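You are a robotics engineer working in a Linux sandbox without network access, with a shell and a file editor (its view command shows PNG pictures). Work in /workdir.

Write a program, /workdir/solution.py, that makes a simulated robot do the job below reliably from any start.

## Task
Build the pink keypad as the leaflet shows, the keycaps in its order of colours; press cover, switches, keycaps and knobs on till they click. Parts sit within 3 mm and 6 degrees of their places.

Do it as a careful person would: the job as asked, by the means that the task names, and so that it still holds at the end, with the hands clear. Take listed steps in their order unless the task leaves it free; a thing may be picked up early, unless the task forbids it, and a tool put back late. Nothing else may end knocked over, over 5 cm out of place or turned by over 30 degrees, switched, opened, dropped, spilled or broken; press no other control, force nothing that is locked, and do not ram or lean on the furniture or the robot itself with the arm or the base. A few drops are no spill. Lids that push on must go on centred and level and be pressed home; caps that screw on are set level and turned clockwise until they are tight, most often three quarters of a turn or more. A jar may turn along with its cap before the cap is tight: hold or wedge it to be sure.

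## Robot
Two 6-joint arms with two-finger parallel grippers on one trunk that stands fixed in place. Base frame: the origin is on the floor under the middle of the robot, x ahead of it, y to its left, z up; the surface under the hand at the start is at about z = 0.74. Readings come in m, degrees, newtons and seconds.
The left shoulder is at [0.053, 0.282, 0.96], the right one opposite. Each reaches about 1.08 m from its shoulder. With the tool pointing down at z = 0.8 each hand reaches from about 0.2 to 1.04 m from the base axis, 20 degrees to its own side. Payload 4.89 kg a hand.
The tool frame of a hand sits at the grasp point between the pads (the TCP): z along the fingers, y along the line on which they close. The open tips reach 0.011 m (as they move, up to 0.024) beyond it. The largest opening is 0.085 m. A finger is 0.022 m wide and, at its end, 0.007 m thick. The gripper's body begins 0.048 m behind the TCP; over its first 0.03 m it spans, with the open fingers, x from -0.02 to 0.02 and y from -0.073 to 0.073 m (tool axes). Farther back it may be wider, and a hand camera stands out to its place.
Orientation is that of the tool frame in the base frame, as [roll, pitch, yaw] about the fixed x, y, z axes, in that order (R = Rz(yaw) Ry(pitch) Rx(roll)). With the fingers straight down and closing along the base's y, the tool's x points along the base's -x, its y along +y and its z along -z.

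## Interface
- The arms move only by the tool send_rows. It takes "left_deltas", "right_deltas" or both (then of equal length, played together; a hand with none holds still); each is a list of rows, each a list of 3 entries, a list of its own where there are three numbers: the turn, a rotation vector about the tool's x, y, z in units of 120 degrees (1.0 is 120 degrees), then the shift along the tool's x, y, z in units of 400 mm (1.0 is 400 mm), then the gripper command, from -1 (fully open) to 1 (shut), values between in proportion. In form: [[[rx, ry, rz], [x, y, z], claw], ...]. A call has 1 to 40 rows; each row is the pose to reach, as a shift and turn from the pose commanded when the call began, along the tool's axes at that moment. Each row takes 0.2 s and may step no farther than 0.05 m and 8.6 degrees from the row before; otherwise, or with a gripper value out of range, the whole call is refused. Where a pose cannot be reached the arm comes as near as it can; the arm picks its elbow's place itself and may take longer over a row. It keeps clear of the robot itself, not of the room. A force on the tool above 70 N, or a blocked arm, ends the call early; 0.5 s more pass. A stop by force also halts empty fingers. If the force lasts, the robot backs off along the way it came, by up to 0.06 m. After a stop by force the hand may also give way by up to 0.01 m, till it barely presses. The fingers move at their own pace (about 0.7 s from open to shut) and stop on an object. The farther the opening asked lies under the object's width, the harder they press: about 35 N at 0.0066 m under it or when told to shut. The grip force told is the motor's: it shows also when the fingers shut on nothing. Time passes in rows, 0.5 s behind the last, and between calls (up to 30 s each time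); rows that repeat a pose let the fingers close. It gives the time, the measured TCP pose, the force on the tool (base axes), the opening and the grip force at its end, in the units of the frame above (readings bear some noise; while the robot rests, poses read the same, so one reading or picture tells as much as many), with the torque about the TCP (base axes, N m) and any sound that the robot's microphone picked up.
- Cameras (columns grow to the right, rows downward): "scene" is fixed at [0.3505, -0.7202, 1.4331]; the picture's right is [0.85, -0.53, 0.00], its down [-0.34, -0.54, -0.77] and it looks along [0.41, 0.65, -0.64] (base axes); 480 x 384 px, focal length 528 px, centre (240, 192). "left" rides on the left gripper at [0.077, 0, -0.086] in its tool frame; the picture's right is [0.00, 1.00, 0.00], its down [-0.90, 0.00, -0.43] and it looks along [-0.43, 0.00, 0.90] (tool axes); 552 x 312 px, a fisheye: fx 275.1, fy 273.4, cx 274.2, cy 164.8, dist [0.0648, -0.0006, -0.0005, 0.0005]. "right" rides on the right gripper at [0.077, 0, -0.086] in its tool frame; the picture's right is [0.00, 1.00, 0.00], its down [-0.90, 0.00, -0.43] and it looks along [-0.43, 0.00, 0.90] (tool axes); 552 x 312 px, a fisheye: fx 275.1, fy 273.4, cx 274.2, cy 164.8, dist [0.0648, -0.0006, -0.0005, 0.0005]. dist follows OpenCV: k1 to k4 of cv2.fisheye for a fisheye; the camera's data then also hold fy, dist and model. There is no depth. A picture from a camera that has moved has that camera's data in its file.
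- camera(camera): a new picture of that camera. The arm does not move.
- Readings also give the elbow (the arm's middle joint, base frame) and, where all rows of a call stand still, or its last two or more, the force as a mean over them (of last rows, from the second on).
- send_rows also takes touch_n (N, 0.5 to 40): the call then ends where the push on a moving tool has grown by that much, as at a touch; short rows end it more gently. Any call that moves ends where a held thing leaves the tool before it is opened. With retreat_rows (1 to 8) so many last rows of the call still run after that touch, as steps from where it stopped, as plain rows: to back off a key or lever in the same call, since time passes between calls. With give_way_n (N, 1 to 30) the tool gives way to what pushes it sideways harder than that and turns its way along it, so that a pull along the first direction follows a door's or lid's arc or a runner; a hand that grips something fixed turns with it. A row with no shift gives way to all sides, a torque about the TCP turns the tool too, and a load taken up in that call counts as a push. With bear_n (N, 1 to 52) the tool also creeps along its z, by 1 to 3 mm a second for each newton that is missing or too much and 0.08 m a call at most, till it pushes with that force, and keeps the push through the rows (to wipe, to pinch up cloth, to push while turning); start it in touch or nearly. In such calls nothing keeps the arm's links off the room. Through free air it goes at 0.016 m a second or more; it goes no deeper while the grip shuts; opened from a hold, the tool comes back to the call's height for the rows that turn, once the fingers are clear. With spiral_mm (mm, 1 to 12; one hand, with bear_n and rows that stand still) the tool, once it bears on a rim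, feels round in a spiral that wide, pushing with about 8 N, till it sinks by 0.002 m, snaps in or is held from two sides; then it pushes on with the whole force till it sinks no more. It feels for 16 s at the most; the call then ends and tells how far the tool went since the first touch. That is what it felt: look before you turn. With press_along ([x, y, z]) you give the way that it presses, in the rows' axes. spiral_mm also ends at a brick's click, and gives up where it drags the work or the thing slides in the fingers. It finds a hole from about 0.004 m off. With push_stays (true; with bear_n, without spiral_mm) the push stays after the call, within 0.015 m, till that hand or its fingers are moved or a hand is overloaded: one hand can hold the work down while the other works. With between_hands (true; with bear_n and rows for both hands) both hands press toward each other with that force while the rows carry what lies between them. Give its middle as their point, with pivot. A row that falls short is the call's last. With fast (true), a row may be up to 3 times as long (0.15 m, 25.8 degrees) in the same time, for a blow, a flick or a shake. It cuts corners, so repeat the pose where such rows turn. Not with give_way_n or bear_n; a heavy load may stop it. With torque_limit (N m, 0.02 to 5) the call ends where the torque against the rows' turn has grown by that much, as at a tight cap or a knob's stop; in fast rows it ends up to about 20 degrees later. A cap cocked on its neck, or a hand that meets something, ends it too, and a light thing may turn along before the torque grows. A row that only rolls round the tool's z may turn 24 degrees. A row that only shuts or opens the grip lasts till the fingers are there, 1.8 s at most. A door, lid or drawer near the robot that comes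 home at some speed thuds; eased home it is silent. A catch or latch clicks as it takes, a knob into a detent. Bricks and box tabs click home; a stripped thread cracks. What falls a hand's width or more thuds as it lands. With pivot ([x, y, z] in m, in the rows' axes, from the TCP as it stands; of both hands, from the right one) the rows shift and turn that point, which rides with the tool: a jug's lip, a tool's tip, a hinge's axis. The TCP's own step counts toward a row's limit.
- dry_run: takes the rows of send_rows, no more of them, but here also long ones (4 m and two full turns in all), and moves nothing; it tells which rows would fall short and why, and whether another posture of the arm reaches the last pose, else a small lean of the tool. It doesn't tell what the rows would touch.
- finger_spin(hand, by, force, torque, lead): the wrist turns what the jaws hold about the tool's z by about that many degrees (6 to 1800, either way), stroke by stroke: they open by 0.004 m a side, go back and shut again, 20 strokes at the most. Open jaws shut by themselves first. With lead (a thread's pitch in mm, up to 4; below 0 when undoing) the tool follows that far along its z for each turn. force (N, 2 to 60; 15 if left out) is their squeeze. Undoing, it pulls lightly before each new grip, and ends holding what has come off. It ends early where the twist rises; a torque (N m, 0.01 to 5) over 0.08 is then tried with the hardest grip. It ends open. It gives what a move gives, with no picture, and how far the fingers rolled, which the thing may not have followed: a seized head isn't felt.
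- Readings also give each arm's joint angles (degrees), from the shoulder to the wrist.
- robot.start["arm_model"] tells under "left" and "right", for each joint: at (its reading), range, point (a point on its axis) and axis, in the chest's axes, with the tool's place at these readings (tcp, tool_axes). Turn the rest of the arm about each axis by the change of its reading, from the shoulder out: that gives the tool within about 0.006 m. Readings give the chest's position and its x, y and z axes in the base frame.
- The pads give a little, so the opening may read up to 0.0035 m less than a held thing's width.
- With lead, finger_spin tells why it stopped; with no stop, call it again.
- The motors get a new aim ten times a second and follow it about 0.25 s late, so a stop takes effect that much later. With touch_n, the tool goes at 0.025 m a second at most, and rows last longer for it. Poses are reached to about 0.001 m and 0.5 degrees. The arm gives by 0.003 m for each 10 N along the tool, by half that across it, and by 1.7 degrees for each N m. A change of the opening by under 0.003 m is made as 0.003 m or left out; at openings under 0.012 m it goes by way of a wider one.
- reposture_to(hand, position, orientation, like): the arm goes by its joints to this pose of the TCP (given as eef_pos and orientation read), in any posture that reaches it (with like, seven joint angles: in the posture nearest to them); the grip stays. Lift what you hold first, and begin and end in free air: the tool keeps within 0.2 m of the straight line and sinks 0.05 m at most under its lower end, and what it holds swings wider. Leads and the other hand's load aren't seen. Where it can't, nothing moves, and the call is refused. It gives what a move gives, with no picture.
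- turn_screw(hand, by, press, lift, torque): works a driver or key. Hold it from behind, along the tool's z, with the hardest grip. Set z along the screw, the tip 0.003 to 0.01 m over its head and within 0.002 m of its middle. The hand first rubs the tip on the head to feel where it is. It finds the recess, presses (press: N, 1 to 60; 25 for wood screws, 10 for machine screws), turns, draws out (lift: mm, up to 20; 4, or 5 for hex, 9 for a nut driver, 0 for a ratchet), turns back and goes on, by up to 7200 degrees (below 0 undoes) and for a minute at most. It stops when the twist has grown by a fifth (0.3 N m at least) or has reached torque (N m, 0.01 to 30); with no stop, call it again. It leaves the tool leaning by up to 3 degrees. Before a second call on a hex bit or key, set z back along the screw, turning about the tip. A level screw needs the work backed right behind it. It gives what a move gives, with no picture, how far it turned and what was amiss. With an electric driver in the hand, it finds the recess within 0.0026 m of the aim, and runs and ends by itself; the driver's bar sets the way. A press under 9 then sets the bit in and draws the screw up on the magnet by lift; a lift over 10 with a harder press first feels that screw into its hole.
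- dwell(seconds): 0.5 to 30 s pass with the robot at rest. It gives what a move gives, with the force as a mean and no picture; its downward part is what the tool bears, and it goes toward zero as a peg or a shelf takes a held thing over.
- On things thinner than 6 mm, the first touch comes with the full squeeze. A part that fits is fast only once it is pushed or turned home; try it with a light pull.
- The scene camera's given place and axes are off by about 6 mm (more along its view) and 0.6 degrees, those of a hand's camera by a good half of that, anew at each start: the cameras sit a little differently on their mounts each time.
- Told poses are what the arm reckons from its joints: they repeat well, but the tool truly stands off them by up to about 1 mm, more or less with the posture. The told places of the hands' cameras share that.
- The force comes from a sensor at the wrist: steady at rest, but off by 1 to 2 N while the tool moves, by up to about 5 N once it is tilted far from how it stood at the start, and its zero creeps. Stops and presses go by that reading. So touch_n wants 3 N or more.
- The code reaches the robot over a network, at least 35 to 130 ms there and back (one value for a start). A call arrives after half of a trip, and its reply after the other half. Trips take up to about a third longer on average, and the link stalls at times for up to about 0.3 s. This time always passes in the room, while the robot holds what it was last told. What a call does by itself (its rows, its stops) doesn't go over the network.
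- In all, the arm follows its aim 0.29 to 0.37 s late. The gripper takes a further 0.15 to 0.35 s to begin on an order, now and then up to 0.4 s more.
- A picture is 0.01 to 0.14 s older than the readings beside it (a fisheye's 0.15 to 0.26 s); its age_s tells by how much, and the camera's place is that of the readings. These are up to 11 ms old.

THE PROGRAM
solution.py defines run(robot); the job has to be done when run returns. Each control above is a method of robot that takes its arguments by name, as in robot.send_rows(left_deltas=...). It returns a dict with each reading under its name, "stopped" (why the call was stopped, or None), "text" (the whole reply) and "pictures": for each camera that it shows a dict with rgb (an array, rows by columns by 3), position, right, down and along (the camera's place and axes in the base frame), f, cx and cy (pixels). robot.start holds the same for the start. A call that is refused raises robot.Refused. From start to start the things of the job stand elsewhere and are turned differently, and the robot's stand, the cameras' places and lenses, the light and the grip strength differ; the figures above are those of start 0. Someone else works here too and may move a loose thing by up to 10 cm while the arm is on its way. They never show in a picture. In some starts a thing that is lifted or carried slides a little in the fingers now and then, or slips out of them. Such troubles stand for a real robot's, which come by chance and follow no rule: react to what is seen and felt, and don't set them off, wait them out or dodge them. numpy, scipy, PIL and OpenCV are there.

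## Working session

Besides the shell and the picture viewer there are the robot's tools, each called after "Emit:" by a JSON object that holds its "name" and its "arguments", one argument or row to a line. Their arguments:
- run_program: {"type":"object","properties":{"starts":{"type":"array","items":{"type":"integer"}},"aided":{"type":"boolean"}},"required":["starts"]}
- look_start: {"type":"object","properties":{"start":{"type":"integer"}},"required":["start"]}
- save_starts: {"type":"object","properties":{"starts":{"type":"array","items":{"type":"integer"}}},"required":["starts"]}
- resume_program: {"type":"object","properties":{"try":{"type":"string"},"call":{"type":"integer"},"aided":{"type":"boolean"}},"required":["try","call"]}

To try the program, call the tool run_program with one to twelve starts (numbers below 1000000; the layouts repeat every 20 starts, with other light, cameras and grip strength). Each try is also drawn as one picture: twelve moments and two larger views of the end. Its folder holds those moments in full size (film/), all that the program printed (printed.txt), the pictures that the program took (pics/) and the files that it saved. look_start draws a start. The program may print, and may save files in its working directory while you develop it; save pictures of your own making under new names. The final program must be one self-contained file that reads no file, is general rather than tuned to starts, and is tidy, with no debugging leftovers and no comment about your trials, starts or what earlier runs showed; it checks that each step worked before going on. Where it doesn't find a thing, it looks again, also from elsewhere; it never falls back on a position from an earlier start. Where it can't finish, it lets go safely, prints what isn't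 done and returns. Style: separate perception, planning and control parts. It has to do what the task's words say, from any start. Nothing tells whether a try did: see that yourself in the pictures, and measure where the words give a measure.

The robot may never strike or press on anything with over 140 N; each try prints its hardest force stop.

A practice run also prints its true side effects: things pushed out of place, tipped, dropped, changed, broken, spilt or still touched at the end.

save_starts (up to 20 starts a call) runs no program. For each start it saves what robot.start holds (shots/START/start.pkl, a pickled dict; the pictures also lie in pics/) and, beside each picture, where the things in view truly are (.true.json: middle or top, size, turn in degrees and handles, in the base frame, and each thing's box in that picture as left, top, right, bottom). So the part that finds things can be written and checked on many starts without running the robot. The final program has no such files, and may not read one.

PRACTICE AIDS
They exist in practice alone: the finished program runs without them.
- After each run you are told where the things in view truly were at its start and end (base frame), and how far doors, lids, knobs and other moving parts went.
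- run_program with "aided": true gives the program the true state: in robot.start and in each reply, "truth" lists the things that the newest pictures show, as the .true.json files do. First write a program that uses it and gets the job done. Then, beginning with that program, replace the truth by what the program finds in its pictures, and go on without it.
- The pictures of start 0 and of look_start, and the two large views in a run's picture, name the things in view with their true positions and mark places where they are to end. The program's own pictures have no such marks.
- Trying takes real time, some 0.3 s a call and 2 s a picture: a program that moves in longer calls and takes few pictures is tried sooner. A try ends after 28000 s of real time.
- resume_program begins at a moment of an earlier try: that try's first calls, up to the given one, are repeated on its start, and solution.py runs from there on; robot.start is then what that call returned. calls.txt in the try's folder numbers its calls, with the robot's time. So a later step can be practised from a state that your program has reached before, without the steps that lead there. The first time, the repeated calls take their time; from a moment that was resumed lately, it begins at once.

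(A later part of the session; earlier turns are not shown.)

```bash
cd /workdir && wc -l src/*.py && cat build.sh && cat src/00_head.py src/10_geometry.py src/20_models.py
```

```text
   20 src/00_head.py
   70 src/10_geometry.py
  150 src/20_models.py
  109 src/30_view.py
  105 src/40_fit.py
  185 src/50_find.py
  141 src/52_fallen.py
   99 src/55_leaflet.py
  323 src/60_plan.py
  129 src/70_arm.py
  535 src/80_job.py
 1866 total
#!/bin/bash
# build.sh [dev] [extra.py]
cd /workdir; cat src/*.py > solution.py
if [ "$1" = dev ]; then python3 - <<P
h=open('dev/harness.py').read().replace('#SPIES',open('dev/spies.py').read()+(open('$2').read() if '$2' else ''))
open('solution.py','a').write(h)
P
fi
python3 -c "import solution" && wc -l solution.py
"""Builds the pink keypad: battery, board, cover, six switches, six keycaps and two knobs.

The right hand's camera surveys the table, reads the order of colours off the leaflet and measures
each part and its seat by fitting edge models. Each part is then picked, checked in the fingers,
lowered till it touches and, where it clicks, pressed till the click is heard.
"""
import itertools
from collections import Counter
from contextlib import suppress
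from dataclasses import dataclass, field, replace
from functools import cache, cached_property

import cv2
import numpy as np
from numpy.linalg import inv, norm
from scipy.ndimage import minimum_filter1d
from scipy.optimize import least_squares
from scipy.spatial.transform import Rotation


# ---------------------------------------------------------------------------------------------
# Geometry: millimetres and degrees throughout; a pose is a 4 x 4 matrix
# ---------------------------------------------------------------------------------------------

def pose(position=(0, 0, 0), rotation=np.eye(3)):
    matrix = np.eye(4)
    matrix[:3, :3], matrix[:3, 3] = rotation, position
    return matrix


def shift(x=0.0, y=0.0, z=0.0):
    return pose((x, y, z))


def turn(x=0.0, y=0.0, z=0.0):
    """The pose turned by this rotation vector."""
    return pose(rotation=Rotation.from_rotvec([x, y, z], degrees=True).as_matrix())


def twist(step):
    return shift(*step[:3]) @ turn(*step[3:])


def flat(x, y, z, yaw):
    return shift(x, y, z) @ turn(z=yaw)


def apply(frame, points):
    return np.asarray(points, float) @ frame[:3, :3].T + frame[:3, 3]


def apply_each(frames, points):
    """The points in each of these frames, indexed by frame and then by point."""
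    return points @ frames[:, :3, :3].transpose(0, 2, 1) + frames[:, None, :3, 3]


def place(frame):
    return frame[:3, 3]


def rotation_vector(frame):
    return Rotation.from_matrix(frame[:3, :3]).as_rotvec(degrees=True)


def yaw_of(frame):
    return np.degrees(np.arctan2(frame[1, 0], frame[0, 0]))


def tilt_of(frame):
    """The angle between the frame's z and straight up."""
    return np.degrees(np.arccos(np.clip(frame[2, 2], -1, 1)))


def wrap(angle, period=360.0):
    return (angle + period / 2) % period - period / 2


def apart(a, b):
    """Level distance between two poses."""
    return np.hypot(*(a[:2, 3] - b[:2, 3]))


def alike(a, b):
    """Whether two poses of the tool put its fingers in about the same places."""
    return apart(a, b) < 25 and abs(wrap(yaw_of(a) - yaw_of(b), 180)) < 25


def box_corners(x, y, z):
    return np.array(list(itertools.product(x, y, z)), float)


# ---------------------------------------------------------------------------------------------
# The kit: each part's frame lies in the middle of its foot, with x along its length
# ---------------------------------------------------------------------------------------------
# An edge model has a row for each sample: the point, the level direction out of the material,
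# and the height of the wall that hangs from the edge (below 0) or stands on it (above 0).
# Samples with the wall OUTLINE count only where they lie on the model's outline.
OUTLINE = 99.0


def oblong(half_x, half_y, z, wall=0.0, corner=1.5, spacing=3.0):
    rows = []
    for sign in (-1, 1):
        for x in np.linspace(-1, 1, max(3, int(2 * half_x / spacing))) * (half_x - corner):
            rows.append((x, sign * half_y, z, 0, sign, 0, wall))
        for y in np.linspace(-1, 1, max(3, int(2 * half_y / spacing))) * (half_y - corner):
            rows.append((sign * half_x, y, z, sign, 0, 0, wall))
    return np.array(rows, float)


def circle(radius, z, wall=0.0, count=32):
    angles = np.arange(count) * 2 * np.pi / count
    return np.array([(radius * c, radius * s, z, c, s, 0, wall)
                     for c, s in zip(np.cos(angles), np.sin(angles))])


def drum(radius, height):
    return np.vstack([circle(radius, z, count=16)[:, :3] for z in (0, height)])


def hollow(edges):
    return edges * [1, 1, 1, -1, -1, -1, 1]


def moved(edges, frame):
    return np.column_stack([apply(frame, edges[:, :3]), edges[:, 3:6] @ frame[:3, :3].T, edges[:, 6]])


KEY_PLACES = (-55, -33, -11, 11, 33, 55)
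KNOB_PLACES = (-83, 83)
COLOURS = ('white', 'yellow', 'teal', 'purple', 'red', 'green')
TAB = np.array([(x, y, 7) for x in range(-83, -67, 3) for y in (-28.5, -29.5)])
SOCKET = np.array([(x, y, 3) for x in range(-4, 5, 2) for y in (15, 18)])

CASE_SHELL = np.vstack([oblong(104, 26, 11.8, -9.6, 8, 5), oblong(104, 26, 2.2, 9.6, 8, 5)])
CASE_INSIDE = np.vstack(
    [hollow(oblong(98.8, 21, 13.7, -8.9, 6, 5)), hollow(oblong(98.8, 21, 4.8, 8.9, 6, 5))]
    + [moved(circle(3.45, 16.2, count=12), shift(x, y)) for x in (-66, 66) for y in (-13, 13)])
BATTERY_EDGES = np.vstack([oblong(27.8, 9, 10.5, -10.5, 2, 2), oblong(27.8, 9, 0, 10.5, 2, 2)]
                          + [[(x, y, 10.5, 1, 0, 0, 0)] for x in (-8.65, 8.65) for y in range(-7, 8, 2)])
BOARD_EDGES = np.vstack(
    [oblong(96, 20, 1.5, -1.5, 4, 4), moved(oblong(6, 3.5, 0, -2.2), shift(0, 16.5, 3.7))]
    + [moved(oblong(6, 6, 6.7, -5.2), shift(x)) for x in KNOB_PLACES]
    + [moved(circle(1.87, 1.5, count=8), shift(x, 13)) for x in (-66, 66)])
COVER_RIM = oblong(104, 26, 11, -11, 8, 4)
KEY_HOLE = hollow(oblong(6.9, 6.9, 11, -1.5, 2, 2.5))
KNOB_HOLE = hollow(oblong(6.7, 6.7, 11, -1.5, 2, 2.5))
COVER_EDGES = np.vstack([COVER_RIM] + [moved(KEY_HOLE, shift(x)) for x in KEY_PLACES]
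                        + [moved(KNOB_HOLE, shift(x)) for x in KNOB_PLACES])
STEM = circle(2.65, 15.3, -3.8, 16)
SWITCH_STEPS = ((6.7, 0), (7.8, 4.8), (7.8, 6), (7.2, 11.5))
SWITCH_EDGES = np.vstack([oblong(half, half, z, OUTLINE, 1, 1.5) for half, z in SWITCH_STEPS] + [STEM])
SEATED_SWITCH = np.vstack([oblong(7.8, 7.8, 4.8, 6.7), oblong(7.2, 7.2, 11.5, -6.7), STEM])
KEYCAP_EDGES = np.vstack([circle(9, 10, -10, 40), circle(9, 0, 10, 40)])
KNOB_EDGES = circle(9.4, 15, count=40)


# A part's signs tell it in a chart of colour labels. Each names some labels, a patch of the part's
# frame, and the shares of that patch with these labels that speak against it and for it.
UNSEEN, TABLE, WHITE, DARK, RED, PURPLE, BLUE, TEAL, GREEN, YELLOW, OTHER = range(11)
SOLID = tuple(range(WHITE, OTHER + 1))
PALE = (WHITE, RED)
LABEL_OF = dict(zip(COLOURS, (WHITE, YELLOW, TEAL, PURPLE, RED, GREEN)))


def patch(half_x, half_y, at=(0,)):
    return lambda x, y: np.any([(abs(x - middle) < half_x) & (abs(y) < half_y) for middle in at], axis=0)


def border(half_x, half_y):
    return lambda x, y: patch(half_x + 6, half_y + 6)(x, y) & ~patch(half_x, half_y)(x, y)


def ring(inner, outer):
    return lambda x, y: (inner <= np.hypot(x, y)) & (np.hypot(x, y) < outer)


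@dataclass(frozen=True, eq=False)
class Part:
    name: str
    edges: np.ndarray
    signs: tuple
    size: tuple                 # half length, half width, height
    period: float               # it looks the same again after this turn; 0 if it is round
    face: float = 9.0           # height of most of what shows from above
    hull: np.ndarray = None     # for a small part: the corners of its body,
    labels: tuple = ()          # its colours,
    rests: tuple = ()           # the tilts about its x at which it can come to rest,
    mark: tuple = ()            # and its mark: height, the way it faces, the least cosine at which it shows

    @property
    def long(self):
        return self.size[0] > 50

    @property
    def middle(self):
        return np.array([0, 0, self.size[2] / 2])

    @property
    def corners(self):
        return box_corners((-self.size[0], self.size[0]), (-self.size[1], self.size[1]), (0, self.size[2]))

    @property
    def body(self):
        """Points that bound the part closely, with the stem of a switch."""
        return self.corners if self.long else np.vstack([self.hull, drum(2.6, self.size[2])])


ALONE = ((TABLE,), ring(14, 19), 0.1, 1)
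HOLES = patch(4.5, 4.5, KEY_PLACES + KNOB_PLACES)

CASE = Part('case', np.vstack([CASE_SHELL, CASE_INSIDE]), size=(104, 26, 14), period=180,
            signs=((PALE, patch(102, 24), 0.4, 1), ((RED,), patch(102, 24), 0, 0.5), (PALE, HOLES, 0.4, 0.9),
                   (PALE, border(105, 28), 0.8, 0)))
FILLED_CASE_SIGNS = ((SOLID, patch(102, 24), 0.6, 1), (PALE, border(97, 19), 0.2, 0.7), (SOLID, border(108, 34), 0.8, 0))
BATTERY = Part('battery', BATTERY_EDGES, size=(27.8, 9, 10.5), period=180,
               signs=(((YELLOW,), patch(7, 7), 0, 0.7), ((WHITE, DARK), patch(8, 8, (-19, 19)), 0.2, 1),
                      ((WHITE, DARK, YELLOW), border(29, 11), 0.8, 0)),
               hull=box_corners((-27.8, 27.8), (-9, 9), (0, 10.5)), labels=(WHITE, DARK, YELLOW),
               rests=(0, 90, 180), mark=(10.5, 1, 0.3))
BOARD = Part('board', BOARD_EDGES, size=(96, 20, 20), period=180, face=4,
             signs=(((BLUE,), patch(95, 19), 0.1, 0.8), (SOLID, patch(95, 19), 0.5, 1),
                    ((BLUE,), border(98, 22), 0.5, 0)))
COVER = Part('cover', COVER_EDGES, size=(104, 26, 11), period=180,
             signs=((PALE, patch(102, 24), 0.2, 0.85), ((WHITE,), patch(102, 24), 0, 0.3), (PALE, HOLES, 0.9, 0),
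                    (PALE, border(105, 28), 0.8, 0)))
SWITCH = Part('switch', SWITCH_EDGES, size=(7.8, 7.8, 15.3), period=90,
              signs=((SOLID, ring(0, 7.5), 0.4, 1), ((RED,), ring(0, 8), 0, 0.1), ((RED,), ring(0, 8), 0.85, 0.55),
                     ((WHITE, DARK, RED), ring(0, 7.5), 0.4, 0.8), ALONE),
              hull=np.vstack([box_corners((-half, half), (-half, half), (z,)) for half, z in SWITCH_STEPS]),
              labels=(DARK,), rests=(0, 76, 99, 136, 180), mark=(14.2, 1, -0.3))
KEYCAPS = {colour: Part(colour + ' keycap', KEYCAP_EDGES, size=(9, 9, 10), period=0,
                        signs=(((LABEL_OF[colour],), ring(0, 8), 0.3, 1), ALONE),
                        hull=drum(9, 10), labels=(LABEL_OF[colour],), rests=(0, 90, 180), mark=(0, -1, 0.3))
           for colour in COLOURS}
KNOB = Part('knob', KNOB_EDGES, size=(10, 10, 15), period=0, face=14,
            signs=(((WHITE, DARK), ring(0, 8), 0.3, 1), ((RED,), ring(0, 8), 0.08, 0.02), ALONE),
            hull=drum(9.8, 15), labels=(WHITE, DARK), rests=(0, 90, 180), mark=(0, -1, 0.3))

RIVALS = {KNOB: KEYCAPS['white'], KEYCAPS['white']: KNOB}
```

```bash
cd /workdir && cat src/80_job.py | head -420
```

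```text
# ---------------------------------------------------------------------------------------------
# The job: looking
# ---------------------------------------------------------------------------------------------

TABLE_HEIGHT = 740.0
TRIES = 10
LEEWAY = 1.3                    # how much higher than planned a part that is in may seem to be
FAINT, CLEAR = 0.3, 0.45        # qualities from which a fallen part counts as maybe and as surely found


class Scout:
    """Takes the camera round and keeps what is known about the table: the places where parts seem to lie,
    those emptied since the last survey, the grips on a fallen part that failed, and the steps that are done."""

    def __init__(self, robot):
        self.arm = Arm(robot, 'right')
        self.table, self.terrain, self.keypad = TABLE_HEIGHT, None, None
        self.views, self.past, self.surveys = [], None, 0
        self.places, self.just_emptied, self.failed = {}, [], []
        self.done = []

    def travel(self, goal, rest=3):
        arm = self.arm
        arm.follow(route(arm.aim, goal, self.terrain, arm.load) if self.terrain else line(arm.aim, goal), rest)

    def rise(self, rest=0):
        self.arm.move(lifted(self.arm.aim, self.table, self.arm.load), rest)

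    def look_from(self, tool):
        self.travel(tool)
        return self.arm.look()

    def look_over(self, keypad):
        return [self.look_from(tool) for tool in overhead(keypad, self.terrain, self.arm.load)]

    def survey(self):
        """Picture the whole table, each time from somewhat other places."""
        aside = (0, 35, -35)[self.surveys % 3]
        if self.arm.load is None:
            self.arm.set_opening(85)
        views = []
        for x, y, lean in SURVEY:
            views.append(self.look_from(hand_at(x - abs(aside), y + aside, self.table + 245, lean=lean)))
        self.views, self.places, self.just_emptied, self.surveys = views, {}, [], self.surveys + 1
        self.terrain = Terrain(views, self.table)

    def calibrate(self):
        for _ in range(3):
            for _, where in candidates(self.views, COVER, self.table)[:1]:
                views = [self.look_from(tool) for tool in stations(place(where) + (0, 0, 10), CALIBRATION, self.terrain)]
                if calibrate(views, COVER, where) is not None:
                    self.past, self.terrain = Past(self.views), Terrain(self.views, self.table)
                    return
            self.survey()
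        raise Stuck('the camera could not be checked against the cover')

    def find_keypad(self):
        """Find the case, with whatever is built into it, and tell its ends apart by the black tab."""
        part = keypad_after(self.done)
        for _ in range(3):
            fits = [fit_lying(self.views, part, where, 8) for _, where in candidates(self.views, part, self.table)[:3]]
            if fits:
                guess = max(fits, key=lambda fit: fit.quality).pose
                views = self.look_over(guess)
                fit = fit_edges(views, part.edges, guess, (4, 4, 2, 0, 0, 2), (9, 9, 3, 0.1, 0.1, 9))
                contrast = mark_contrast([views[0], views[-1]], fit.pose, TAB)
                if fit.quality > 0.4 and abs(contrast) > 0.2:
                    self.keypad = flat(*place(fit.pose), yaw_of(fit.pose) + 180 * (contrast > 0))
                    self.table = self.terrain.table = fit.pose[2, 3]
                    return
            self.survey()
        raise Stuck('the case was not found')

    def read_leaflet(self):
        views = []
        self.arm.set_opening(85)
        for aside in (-90, -30, -150, 30, -60, -120, 0, 90):
            y = self.keypad[1, 3] + aside
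            tool = hand_at(self.terrain.foot(y, 100) - 70, y, self.table + 115, lean=38)
            views.append(self.look_from(tool))
            order = read_order(views)
            if order:
                return order
        raise Stuck('the leaflet could not be read')

    def measure_keypad(self, views, edges=None):
        """Bring the keypad's pose up to date. False if it isn't about where it was."""
        edges = keypad_after(self.done).edges if edges is None else edges
        fit = fit_edges(views, edges, self.keypad, (4, 4, 0, 0, 0, 2), (9, 9, 0.3, 0.05, 0.05, 9))
        if fit.quality < 0.4 or len(fit.points) < 20:
            return False
        self.keypad = flat(*place(fit.pose), yaw_of(fit.pose))
        return True

    def places_of(self, part, weakest=0.72):
        """The list of places where the part is thought to lie upright, likeliest first."""
        if part not in self.places:
            self.places[part] = [
                where for score, where in candidates(self.views, part, self.table)
                if (score > 0.25 if part.long else score > weakest and not on_keypad(self.keypad, where))
                and all(apart(where, other) > 12 for other in self.just_emptied)]
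        return self.places[part]

    def locate(self, part, where):
        """The pose of a part that the survey shows near where. A long one that doesn't
        plainly lie flat is looked at from nearer by."""
        if not part.long:
            fit = fit_lying(self.views, part, where, 6)
            return fit.pose if fit.quality > 0.3 else where
        fit = fit_resting(self.views, part, where, thorough=False)
        if fit.quality < 0.75 or tilt_of(fit.pose) > 3 or perched(part, fit.pose, self.table):
            poses = [tool for tool in overhead(where, self.terrain, self.arm.load) if strain(tool, self.terrain) == 0]
            views = [self.look_from(tool) for tool in poses]
            fit = fit_resting(views if len(views) > 2 else views + self.views, part, where, thorough=True)
        return fit.pose

    def examine(self, part, spots, loose=False):
        """Look from all round for a fallen part at these spots. Returns its fit and the views."""
        self.arm.set_opening(85)
        poses = stations(spots.mean(0) + (0, 0, 7), ALL_ROUND, self.terrain)[:4]
        if len(poses) < 2:
            return Fit(np.eye(4)), []
        views = [self.look_from(tool) for tool in sorted(poses, key=heading)]
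        built_in = [apply(self.keypad @ step.seat, step.part.middle) for step in self.done[3:]]
        return fit_fallen(views, part, spots, loose, built_in), views

    def examine_table(self, part, where):
        steps = np.arange(-part.size[0] - 9, part.size[0] + 10, 3)
        spots = box_corners(where[0, 3] + steps, where[1, 3] + steps, (self.table, self.table + 11))
        fit, views = self.examine(part, spots)
        mistaken = on_keypad(self.keypad, fit.pose @ shift(*part.middle)) or self.past.explains(part, fit.pose)
        return Fit(fit.pose) if mistaken else fit, views

    def examine_keypad(self, part):
        results = []
        for middle in (-70, 0, 70):
            spots = box_corners(np.arange(middle - 36, middle + 37, 3), np.arange(-24, 25, 3), (0,))
            spots[:, 2] = relief(self.done, spots)
            results.append(self.examine(part, apply(self.keypad, spots), loose=True))
        return results

    def search(self, part, dropped):
        """Seek a small part that isn't where it was: on the table and, if it was dropped and doesn't clearly
        show there, on the keypad. A switch that stands upright may be another one. Returns its fit and the views."""
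        def merit(fit):
            failures = sum(apart(fit.pose, tool) < 25 for tool in self.failed)
            doubt = 0.1 if on_keypad(self.keypad, fit.pose) else 0.15 * (part is SWITCH and tilt_of(fit.pose) < 20)
            return fit.quality - 0.1 * failures - doubt

        self.survey()
        places = strays(self.views, self.past, part, self.terrain, keypad_block(self.keypad, self.done))
        results = [(Fit(np.eye(4)), [])] + [self.examine_table(part, where) for where in places[:3]]
        if dropped and max(merit(fit) for fit, _ in results) < CLEAR:
            results += self.examine_keypad(part)
        return max(results, key=lambda result: merit(result[0]))


# ---------------------------------------------------------------------------------------------
# The job: handling loose parts
# ---------------------------------------------------------------------------------------------

class Handler(Scout):
    """Picks parts up and lays them down. handled is the step whose part was touched and not yet left
    in order, held that part's pose in the tool's frame, and cover the loose cover's last known pose."""

    def __init__(self, robot):
        super().__init__(robot)
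        self.handled, self.held, self.cover = None, None, None

    def likely_places(self, step):
        """Yields where the step's part may lie, and searches anew when these places run out."""
        for again in range(4):
            if again == 1:
                self.survey()
            elif again:
                self.recover(step, dropped=again > 2)
            places = self.places_of(step.part, 0.5 if again > 1 else 0.72)
            while places:
                yield places.pop(0)

    def fetch(self, step):
        for _ in range(3):
            for where in self.likely_places(step):
                found = self.approach(step, where)
                if found:
                    break
            else:
                raise Stuck(f'no {step.part.name} was found')
            where, tool, makeshift = found
            self.grasp(step, where, tool, 2.0 if makeshift else 1.0)
            if not makeshift:
                return
            self.put_aside()
        raise Mishap('it could not be gripped squarely')

    def approach(self, step, where):
        """Measure the part from above and bring the open fingers over it.
        Returns its pose, the grip and how makeshift that is; None if it isn't there."""
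        part, arm = step.part, self.arm
        where = self.locate(part, where)
        if part is COVER and self.cover is not None:
            where = where @ turn(z=180 * (abs(wrap(yaw_of(where) - yaw_of(self.cover))) > 90))
        tool, _ = best_grip(step, where, self.views, self.terrain, self.keypad, arm.aim)
        arm.set_opening(step.width + 11)
        for _ in range(5):
            if max(strain(tool, self.terrain), strain(lookout(tool, self.terrain), self.terrain)) > BEARABLE:
                return None
            view = self.look_from(lookout(tool, self.terrain))
            where = close_estimate(view, part, where, self.table)
            if where is None:
                return None
            planned, (tool, makeshift) = tool, best_grip(step, where, [view], self.terrain, self.keypad, tool)
            if apart(planned, tool) > 6 or norm(rotation_vector(inv(planned) @ tool)) > 20:
                continue
            self.travel(lifted(tool, self.table), rest=0)
            arm.move(shift(z=24) @ tool)
            check = refit([arm.look()], part, where)
            if check.quality > 0.3 and apart(check.pose, where) < 2:
                return where, tool, makeshift
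        return None

    def close_on(self, step, where, tool, width, leeway, short=2):
        """From just above, go down to the grip, or at most so far short of it, and shut the fingers."""
        arm = self.arm
        self.handled, arm.parted = step, None
        self.past.emptied.append((step.part, where))
        if arm.touch(tool, 5, stride=4) and norm(place(arm.tool) - place(tool)) > short:
            self.make_room(step.part, where)
            raise Mishap('the fingers met something')
        arm.shut()
        if abs(arm.opening - width) > leeway:
            arm.release(width + 11)
            self.make_room(step.part, where)
            raise Mishap('the fingers did not close on it')
        self.just_emptied.append(where)
        for places in self.places.values():
            places[:] = [other for other in places if apart(other, where) > 12]

    def make_room(self, part, where):
        """After a grip has failed, set the fingertips on the part and drag it away from its neighbours."""
        arm = self.arm
        if part is BOARD or on_keypad(self.keypad, where) and (part is not COVER or tilt_of(where) < 8):
            return
        x, y, middle = apply(where, part.middle)
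        tool = hand_at(x, y, apply(where, part.body)[:, 2].max() + fingertip(0), heading(arm.aim))
        self.rise()
        arm.shut()
        self.travel(shift(z=10) @ tool, rest=0)
        if arm.touch(hand_at(x, y, middle + fingertip(0), heading(tool))):
            arm.wipe(way_out(part, where, tool, self.views, self.terrain))

    def hold(self, held):
        self.held, self.arm.load = held, apply(held, self.handled.part.corners)

    def grasp(self, step, where, tool, leeway):
        self.close_on(step, where, tool, step.width, leeway)
        self.hold(in_fingers(step, inv(self.arm.tool) @ where))
        self.rise()

    def check_hold(self, view):
        """The pads don't centre the cover along its length, so it is measured in the fingers."""
        if self.handled.part is COVER:
            fit = fit_held(view, COVER, self.held)
            if fit.quality > 0.5:
                self.hold(fit.pose)

    def set_down(self):
        """Lay the held part on a free spot, as nearly upright as can be. Returns its pose there."""
        arm, part = self.arm, self.handled.part
        spot, seen = place(arm.aim), None
        for _ in range(4):
            spot = free_spot(part, self.terrain, spot)
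            tool = laying(part, self.held, arm.opening, spot, self.terrain, arm.aim)
            if seen is not None and norm(spot - seen) < 20:
                break
            self.terrain.note(self.look_from(lookout(tool, self.terrain, arm.load)))
            seen = spot
        self.travel(shift(z=15) @ tool, rest=0)
        arm.touch(shift(z=-6) @ tool)
        arm.release(arm.opening + 11)
        self.rise()
        self.follow_cover()
        return flat(*spot, yaw_of(tool @ self.held))

    def follow_cover(self):
        """Keep track of which way round the cover lies once it has left the fingers."""
        if self.handled.part is COVER and self.cover is not None:
            self.cover = self.arm.parted @ self.held

    def put_aside(self):
        """Lay down a part that is held upright, to be taken anew from there."""
        where = self.set_down()
        self.places_of(self.handled.part).insert(0, where)
        self.handled = None

    def recover(self, step, dropped, where=None):
        """Find a part again and, if it is a small one, stand it upright on the table. where is a hint."""
        part = step.part
        if part.long:
            self.survey()
            self.places_of(part).extend([where] * (where is not None))
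            return
        for _ in range(6):
            fit, views = (None, []) if where is None else self.examine_table(part, where)
            if not views or fit.quality < FAINT:
                fit, views = self.search(part, dropped)
            if fit.quality < FAINT:
                return
            astray = perched(part, fit.pose, self.table) or on_keypad(self.keypad, fit.pose)
            if tilt_of(fit.pose) < 20 and self.terrain.holds(fit.pose) and not astray:
                self.places_of(part).insert(0, flat(*place(fit.pose), yaw_of(fit.pose)))
                return
            self.pick_fallen(step, fit.pose, views)
            where = self.set_down()
        raise Mishap('it would not stand upright')

    def pick_fallen(self, step, where, views):
        """Take a part that lies anyhow, by the best grip that is unlike those that have just failed."""
        grips = rescue_grips(step.part, where, views, self.terrain, self.keypad, self.done)
        tool, width = next((grip for grip in grips if not any(alike(grip[0], other) for other in self.failed)), grips[0])
        self.failed.append(tool)
        if strain(tool, self.terrain) > BEARABLE:
            raise Mishap('it seems to lie out of reach')
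        self.arm.set_opening(width + 13)
        self.travel(shift(z=24) @ tool)
        self.close_on(step, where, tool, width, leeway=7, short=6)
        self.failed.clear()
        held = inv(self.arm.tool) @ where
        self.hold(shift(y=-apply(held, step.part.middle)[1]) @ held)
        self.rise()

    def tidy_up(self):
        """After a mishap, rise clear of everything and leave the part that was handled ready to be taken anew."""
        self.rise()
        if self.handled:
            step, dropped = self.handled, self.arm.load is None
            where = None if dropped else self.set_down()
            if dropped and step.part.long and self.arm.parted is not None:
                self.follow_cover()
                fell = self.arm.parted @ self.held
                where = flat(*place(fell)[:2], self.table, yaw_of(fell))
            self.recover(step, dropped, where)
            self.handled = None


# ---------------------------------------------------------------------------------------------
# The job: building
# ---------------------------------------------------------------------------------------------

class Builder(Handler):
    def __init__(self, robot):
        super().__init__(robot)
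        self.other_arm, self.steps = Arm(robot, 'left'), []

    def build(self):
        self.other_arm.move(hand_at(400, 500, 1050), rest=0)
        self.survey()
        self.calibrate()
        self.find_keypad()
        self.steps = steps_for(self.read_leaflet())
        for step in self.steps:
            self.carry_out(step)

    def carry_out(self, step):
        trouble = None
        for _ in range(TRIES):
            try:
                if not (trouble and self.dropped_over_seat(step) and self.press(step)):
                    self.attempt(step, trouble)
                self.done.append(step)
                self.handled = None
                return
            except Mishap as mishap:
                trouble = mishap
                print(f'{(self.handled or step).part.name}: {mishap}')
        raise Stuck(f'the {step.part.name} would not go in')

    def dropped_over_seat(self, step):
        """Whether the step's part is one that clicks and may have fallen right into its place."""
        arm = self.arm
        dropped = self.handled is step and arm.load is None and arm.parted is not None
        return dropped and step.force > 0 and apart(arm.parted @ self.held, self.keypad @ step.seat) < 10

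    def attempt(self, step, trouble):
        if trouble:
            self.tidy_up()
        if isinstance(trouble, Blocked):
            self.recover(step, dropped=True)
        if step.part is COVER and self.cover is None:
            self.tell_ends(step, next(later for later in self.steps if later.part is KEYCAPS['yellow']))
        self.fetch(step)
        self.install(step)

    def tell_ends(self, cover, keycap):
        """Find out which way round the cover lies. Its ends look alike, but a keycap catches only
        over its own hole; so one is tried there from both ends, gently and far short of its click."""
        trial = replace(keycap, seat=inv(cover.seat) @ keycap.seat)
        self.fetch(keycap)
        for where in itertools.islice(self.likely_places(cover), 3):
            where = self.locate(COVER, where)
            fitting = [way for way in (where, where @ turn(z=180)) if self.catches(trial, way)]
            if len(fitting) == 1:
                self.cover = fitting[0]
                self.places_of(COVER).insert(0, self.cover)
                self.put_aside()
                return
        self.put_aside()
        self.fetch(cover)
        self.put_aside()
        raise Mishap('its ends could not be told apart where it lay')

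    def catches(self, trial, cover):
        arm = self.arm
        seat = best_seating(trial, cover, self.held, self.terrain)
        above = lifted(cover @ seat @ inv(self.held), self.table, arm.load)
        fit = refit([self.look_from(lookout(above, self.terrain, arm.load))], COVER, cover)
        if fit.quality < 0.5:
            return False
```

```bash
cd /workdir && sed -n 420,540p src/80_job.py && cat src/70_arm.py
```

```text
            return False
        goal = flat(*place(fit.pose @ seat), yaw_of(fit.pose @ seat)) @ inv(self.held)
        self.travel(shift(z=20) @ goal, rest=0)
        arm.settle(shift(z=6) @ goal)
        caught = arm.touch(shift(z=-3) @ goal, 3, stride=0.5) and arm.height_over(goal) < CLICK_TRAVEL + 3
        self.rise()
        return caught

    def line_up(self, step):
        """Measure the keypad and bring the held part just over its seat, which is returned."""
        arm = self.arm
        for _ in range(3):
            seat = best_seating(step, self.keypad, self.held, self.terrain)
            above = lifted(self.keypad @ seat @ inv(self.held), self.table, arm.load)
            poses = ([ahead(above, 0, left) for left in (62, -62)] if step.part is COVER
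                     else [lookout(above, self.terrain, arm.load)])
            views = [self.look_from(tool) for tool in poses]
            if self.measure_keypad(views):
                self.check_hold(views[-1])
                hover = shift(z=step.entry + 7)
                self.travel(lifted(self.keypad @ seat @ inv(self.held), self.table, arm.load), rest=0)
                if arm.touch(hover @ self.keypad @ seat @ inv(self.held), 6, stride=4):
                    raise Blocked('something lies in its seat')
                arm.move(hover @ self.keypad @ seat @ inv(self.held), rest=1)
                view = arm.look()
                self.check_hold(view)
                if self.measure_keypad(views + [view]):
                    arm.settle(hover @ self.keypad @ seat @ inv(self.held))
                    if abs(arm.opening - step.width) > 2.5:
                        raise Mishap('it has slid in the fingers')
                    return seat
            self.survey()
            self.find_keypad()
        raise Mishap('the keypad would not stay in place')

    def install(self, step):
        arm = self.arm
        seat = self.line_up(step)
        goal = self.keypad @ seat @ inv(self.held)
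        highest = CLICK_TRAVEL + LEEWAY if step.force else 2.1
        arm.clicked = False
        arm.touch(shift(z=-4) @ goal)
        if not arm.clicked and arm.height_over(goal) > highest and step.part is not BOARD:
            arm.feel()
        if not arm.clicked and arm.height_over(goal) > highest:
            raise Mishap('it did not go in')
        where = arm.tool @ self.held
        if step.force:
            arm.push(step.force)
        arm.release(step.width + 7)
        self.rise()
        if not step.force:
            self.check_laid(step, seat)
        elif not arm.clicked and not self.press(step):
            self.take_back(step, where)
            raise Mishap('it did not click')

    def press(self, step):
        """Feel with shut fingers whether the part sits ready in its seat, and press on it. True if it clicks."""
        arm = self.arm
        top = apply(self.keypad @ step.seat, (0, 0, step.part.size[2] + CLICK_TRAVEL + fingertip(0)))
        tool, arm.clicked = hand_at(*top, heading(arm.aim)), False
        self.rise()
        arm.shut()
        self.travel(shift(z=20) @ tool, rest=0)
        if arm.touch(shift(z=-4) @ tool) and arm.height_over(tool) < 3:
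            arm.push(1.5 * step.force)
        self.rise()
        return arm.clicked

    def check_laid(self, step, seat):
        views = self.look_over(self.keypad)
        self.measure_keypad(views, CASE_SHELL)
        fit, error = fit_laid(views, step.part, self.keypad @ seat)
        if fit.quality < 0.4:
            raise Mishap('it is not in the case')
        if error > 3:
            self.take_back(step, fit.pose)
            raise Mishap('it was not lying in its seat')

    def take_back(self, step, where):
        tool = where @ inv(self.held)
        self.arm.set_opening(step.width + 7)
        self.travel(shift(z=24) @ tool)
        self.grasp(step, where, tool, 1.0)

    def inspect(self):
        """Look the finished keypad over; returns the steps whose parts don't show in their places."""
        self.arm.set_opening(85)
        views = self.look_over(self.keypad)
        self.measure_keypad(views)
        return [step for step in self.steps
                if step.part.period == 0 and not shows(views, step.part, self.keypad @ step.seat)]

    def finish(self):
        """Lay down whatever is still in the fingers, and take the hand well clear."""
        for _ in range(TRIES):
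            with suppress(Mishap):
                self.rise()
                if self.arm.load is not None:
                    self.set_down()
                self.travel(hand_at(500, -250, self.table + 245))
                return


def run(robot):
    builder = Builder(robot)
    try:
        builder.build()
        for step in builder.inspect():
            print(f'The {step.part.name} does not show in its place.')
    except (Stuck, Mishap) as trouble:
        left = [step.part.name for step in builder.steps[len(builder.done):]] if builder.steps else ['everything']
        print(f'Stopped because {trouble}. Not done: {", ".join(left) or "the last look"}.')
    finally:
        builder.finish()


# ---------------------------------------------------------------------------------------------
# Control
# ---------------------------------------------------------------------------------------------

GIVE = 0.5                      # mm by which the arm yields for each newton


class Mishap(Exception):
    """Something went wrong that another try may mend."""


class Blocked(Mishap):
    """Something lies where a part is to go."""


class Stuck(Exception):
    """The job can't go on."""


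class Arm:
    """One arm with its gripper and camera. aim follows the pose that the robot was last told, load holds
    the corners of what the fingers grip, and parted is the tool's pose when that last left them."""

    def __init__(self, robot, side):
        self.robot, self.side, self.reply = robot, side, robot.start
        self.aim, self.claw, self.mount = self.tool, -1.0, Mount()
        self.load, self.parted, self.clicked = None, None, False

    @property
    def tool(self):
        rotation = Rotation.from_euler('xyz', self.reply[self.side + '_orientation'], degrees=True)
        return pose(1000 * np.array(self.reply[self.side + '_eef_pos']), rotation.as_matrix())

    @property
    def opening(self):
        return 1000 * self.reply[self.side + '_grip_width']

    def height_over(self, goal):
        return self.tool[2, 3] - goal[2, 3]

    def listen(self, reply):
        self.clicked |= any(text.startswith('heard') and 'snap' in text for text in reply['text'].splitlines())
        return reply

    def look(self):
        picture = self.listen(self.robot.camera(camera=self.side))['pictures'][self.side]
        return View(picture, self.tool, self.opening, self.mount, self.load)

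    def send(self, poses, **options):
        steps = [inv(self.aim) @ tool for tool in poses]
        rows = [[(rotation_vector(step) / 120).tolist(), (place(step) / 400).tolist(), self.claw] for step in steps]
        try:
            self.reply = self.listen(self.robot.send_rows(**{self.side + '_deltas': rows}, **options))
        except self.robot.Refused as refusal:
            raise Mishap(f'a move was refused: {refusal}') from refusal
        self.aim = self.tool if self.reply['stopped'] else poses[-1]
        if self.load is not None and self.opening < 2.5:
            self.load, self.parted = None, self.tool
            raise Mishap('it slipped out of the fingers')

    def follow(self, poses, rest=3):
        """Move through free air, and rest for so many rows at the end."""
        poses = list(poses) + [poses[-1]] * rest
        while poses:
            steps = [inv(self.aim) @ tool for tool in poses[:40]]
            within = [norm(place(step)) < 395 and norm(rotation_vector(step)) < 118 for step in steps]
            count = (within + [False]).index(False)
            self.send(poses[:count])
            poses = poses[count:]
            if self.reply['stopped']:
                raise Mishap('the arm was stopped: ' + self.reply['stopped'])
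        error = inv(self.aim) @ self.tool
        if norm(place(error)) > 12:
            self.aim = self.tool
            raise Mishap('the arm fell short')
        if rest:
            share = 1.0 if norm(place(error)) > 1.5 else 0.5
            self.aim = self.aim @ twist(share * np.r_[place(error), rotation_vector(error)])

    def move(self, goal, rest=3):
        self.follow(line(self.aim, goal), rest)

    def settle(self, goal):
        """Come down to the goal, again if the arm stops beside it; very short moves are not followed well."""
        for _ in range(4):
            self.follow(line(self.aim, shift(z=6) @ goal) + [shift(z=6) @ goal, goal], 2)
            if apart(self.tool, goal) < 0.3 and abs(wrap(heading(self.tool) - heading(goal))) < 0.15:
                return

    def touch(self, goal, force=4.0, stride=1.5):
        """Move straight towards the goal till the push has grown by force. True if it did."""
        start, way = self.aim, place(goal) - place(self.aim)
        self.send(line(start, goal, max(stride, norm(way) / 39)), touch_n=force)
        if self.reply['stopped']:
            self.aim = shift(*way * ((place(self.tool) - place(start)) @ way) / (way @ way)) @ start
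        return bool(self.reply['stopped'])

    def feel(self):
        """Circle on a rim till the load sinks in, then ease off."""
        self.send([self.aim] * 3, bear_n=8, spiral_mm=2.5)
        if not self.reply['stopped']:
            self.aim = shift(*-GIVE * np.array(self.reply[self.side + '_ft_force'])) @ self.tool
            self.send([self.tool] * 2)

    def push(self, force):
        """From a light touch, push down with this force and ease off again."""
        start = self.aim
        if not self.touch(shift(z=-4 - GIVE * force) @ start, force):
            self.move(shift(z=self.height_over(start)) @ start, rest=0)

    def wipe(self, way):
        """From a light touch, bear down a little and shift sideways."""
        start = shift(z=-5 * GIVE) @ self.aim
        self.follow([start] + line(start, way @ start, 5), rest=0)

    def set_opening(self, opening):
        self.claw = float(np.clip(1 - 2 * opening / 85, -1, 1))

    def shut(self):
        self.set_opening(0)
        self.send([self.aim] * 3)

    def release(self, opening):
        if self.load is not None:
            self.load, self.parted = None, self.tool
        self.set_opening(opening)
        self.send([self.aim] * 2)
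```

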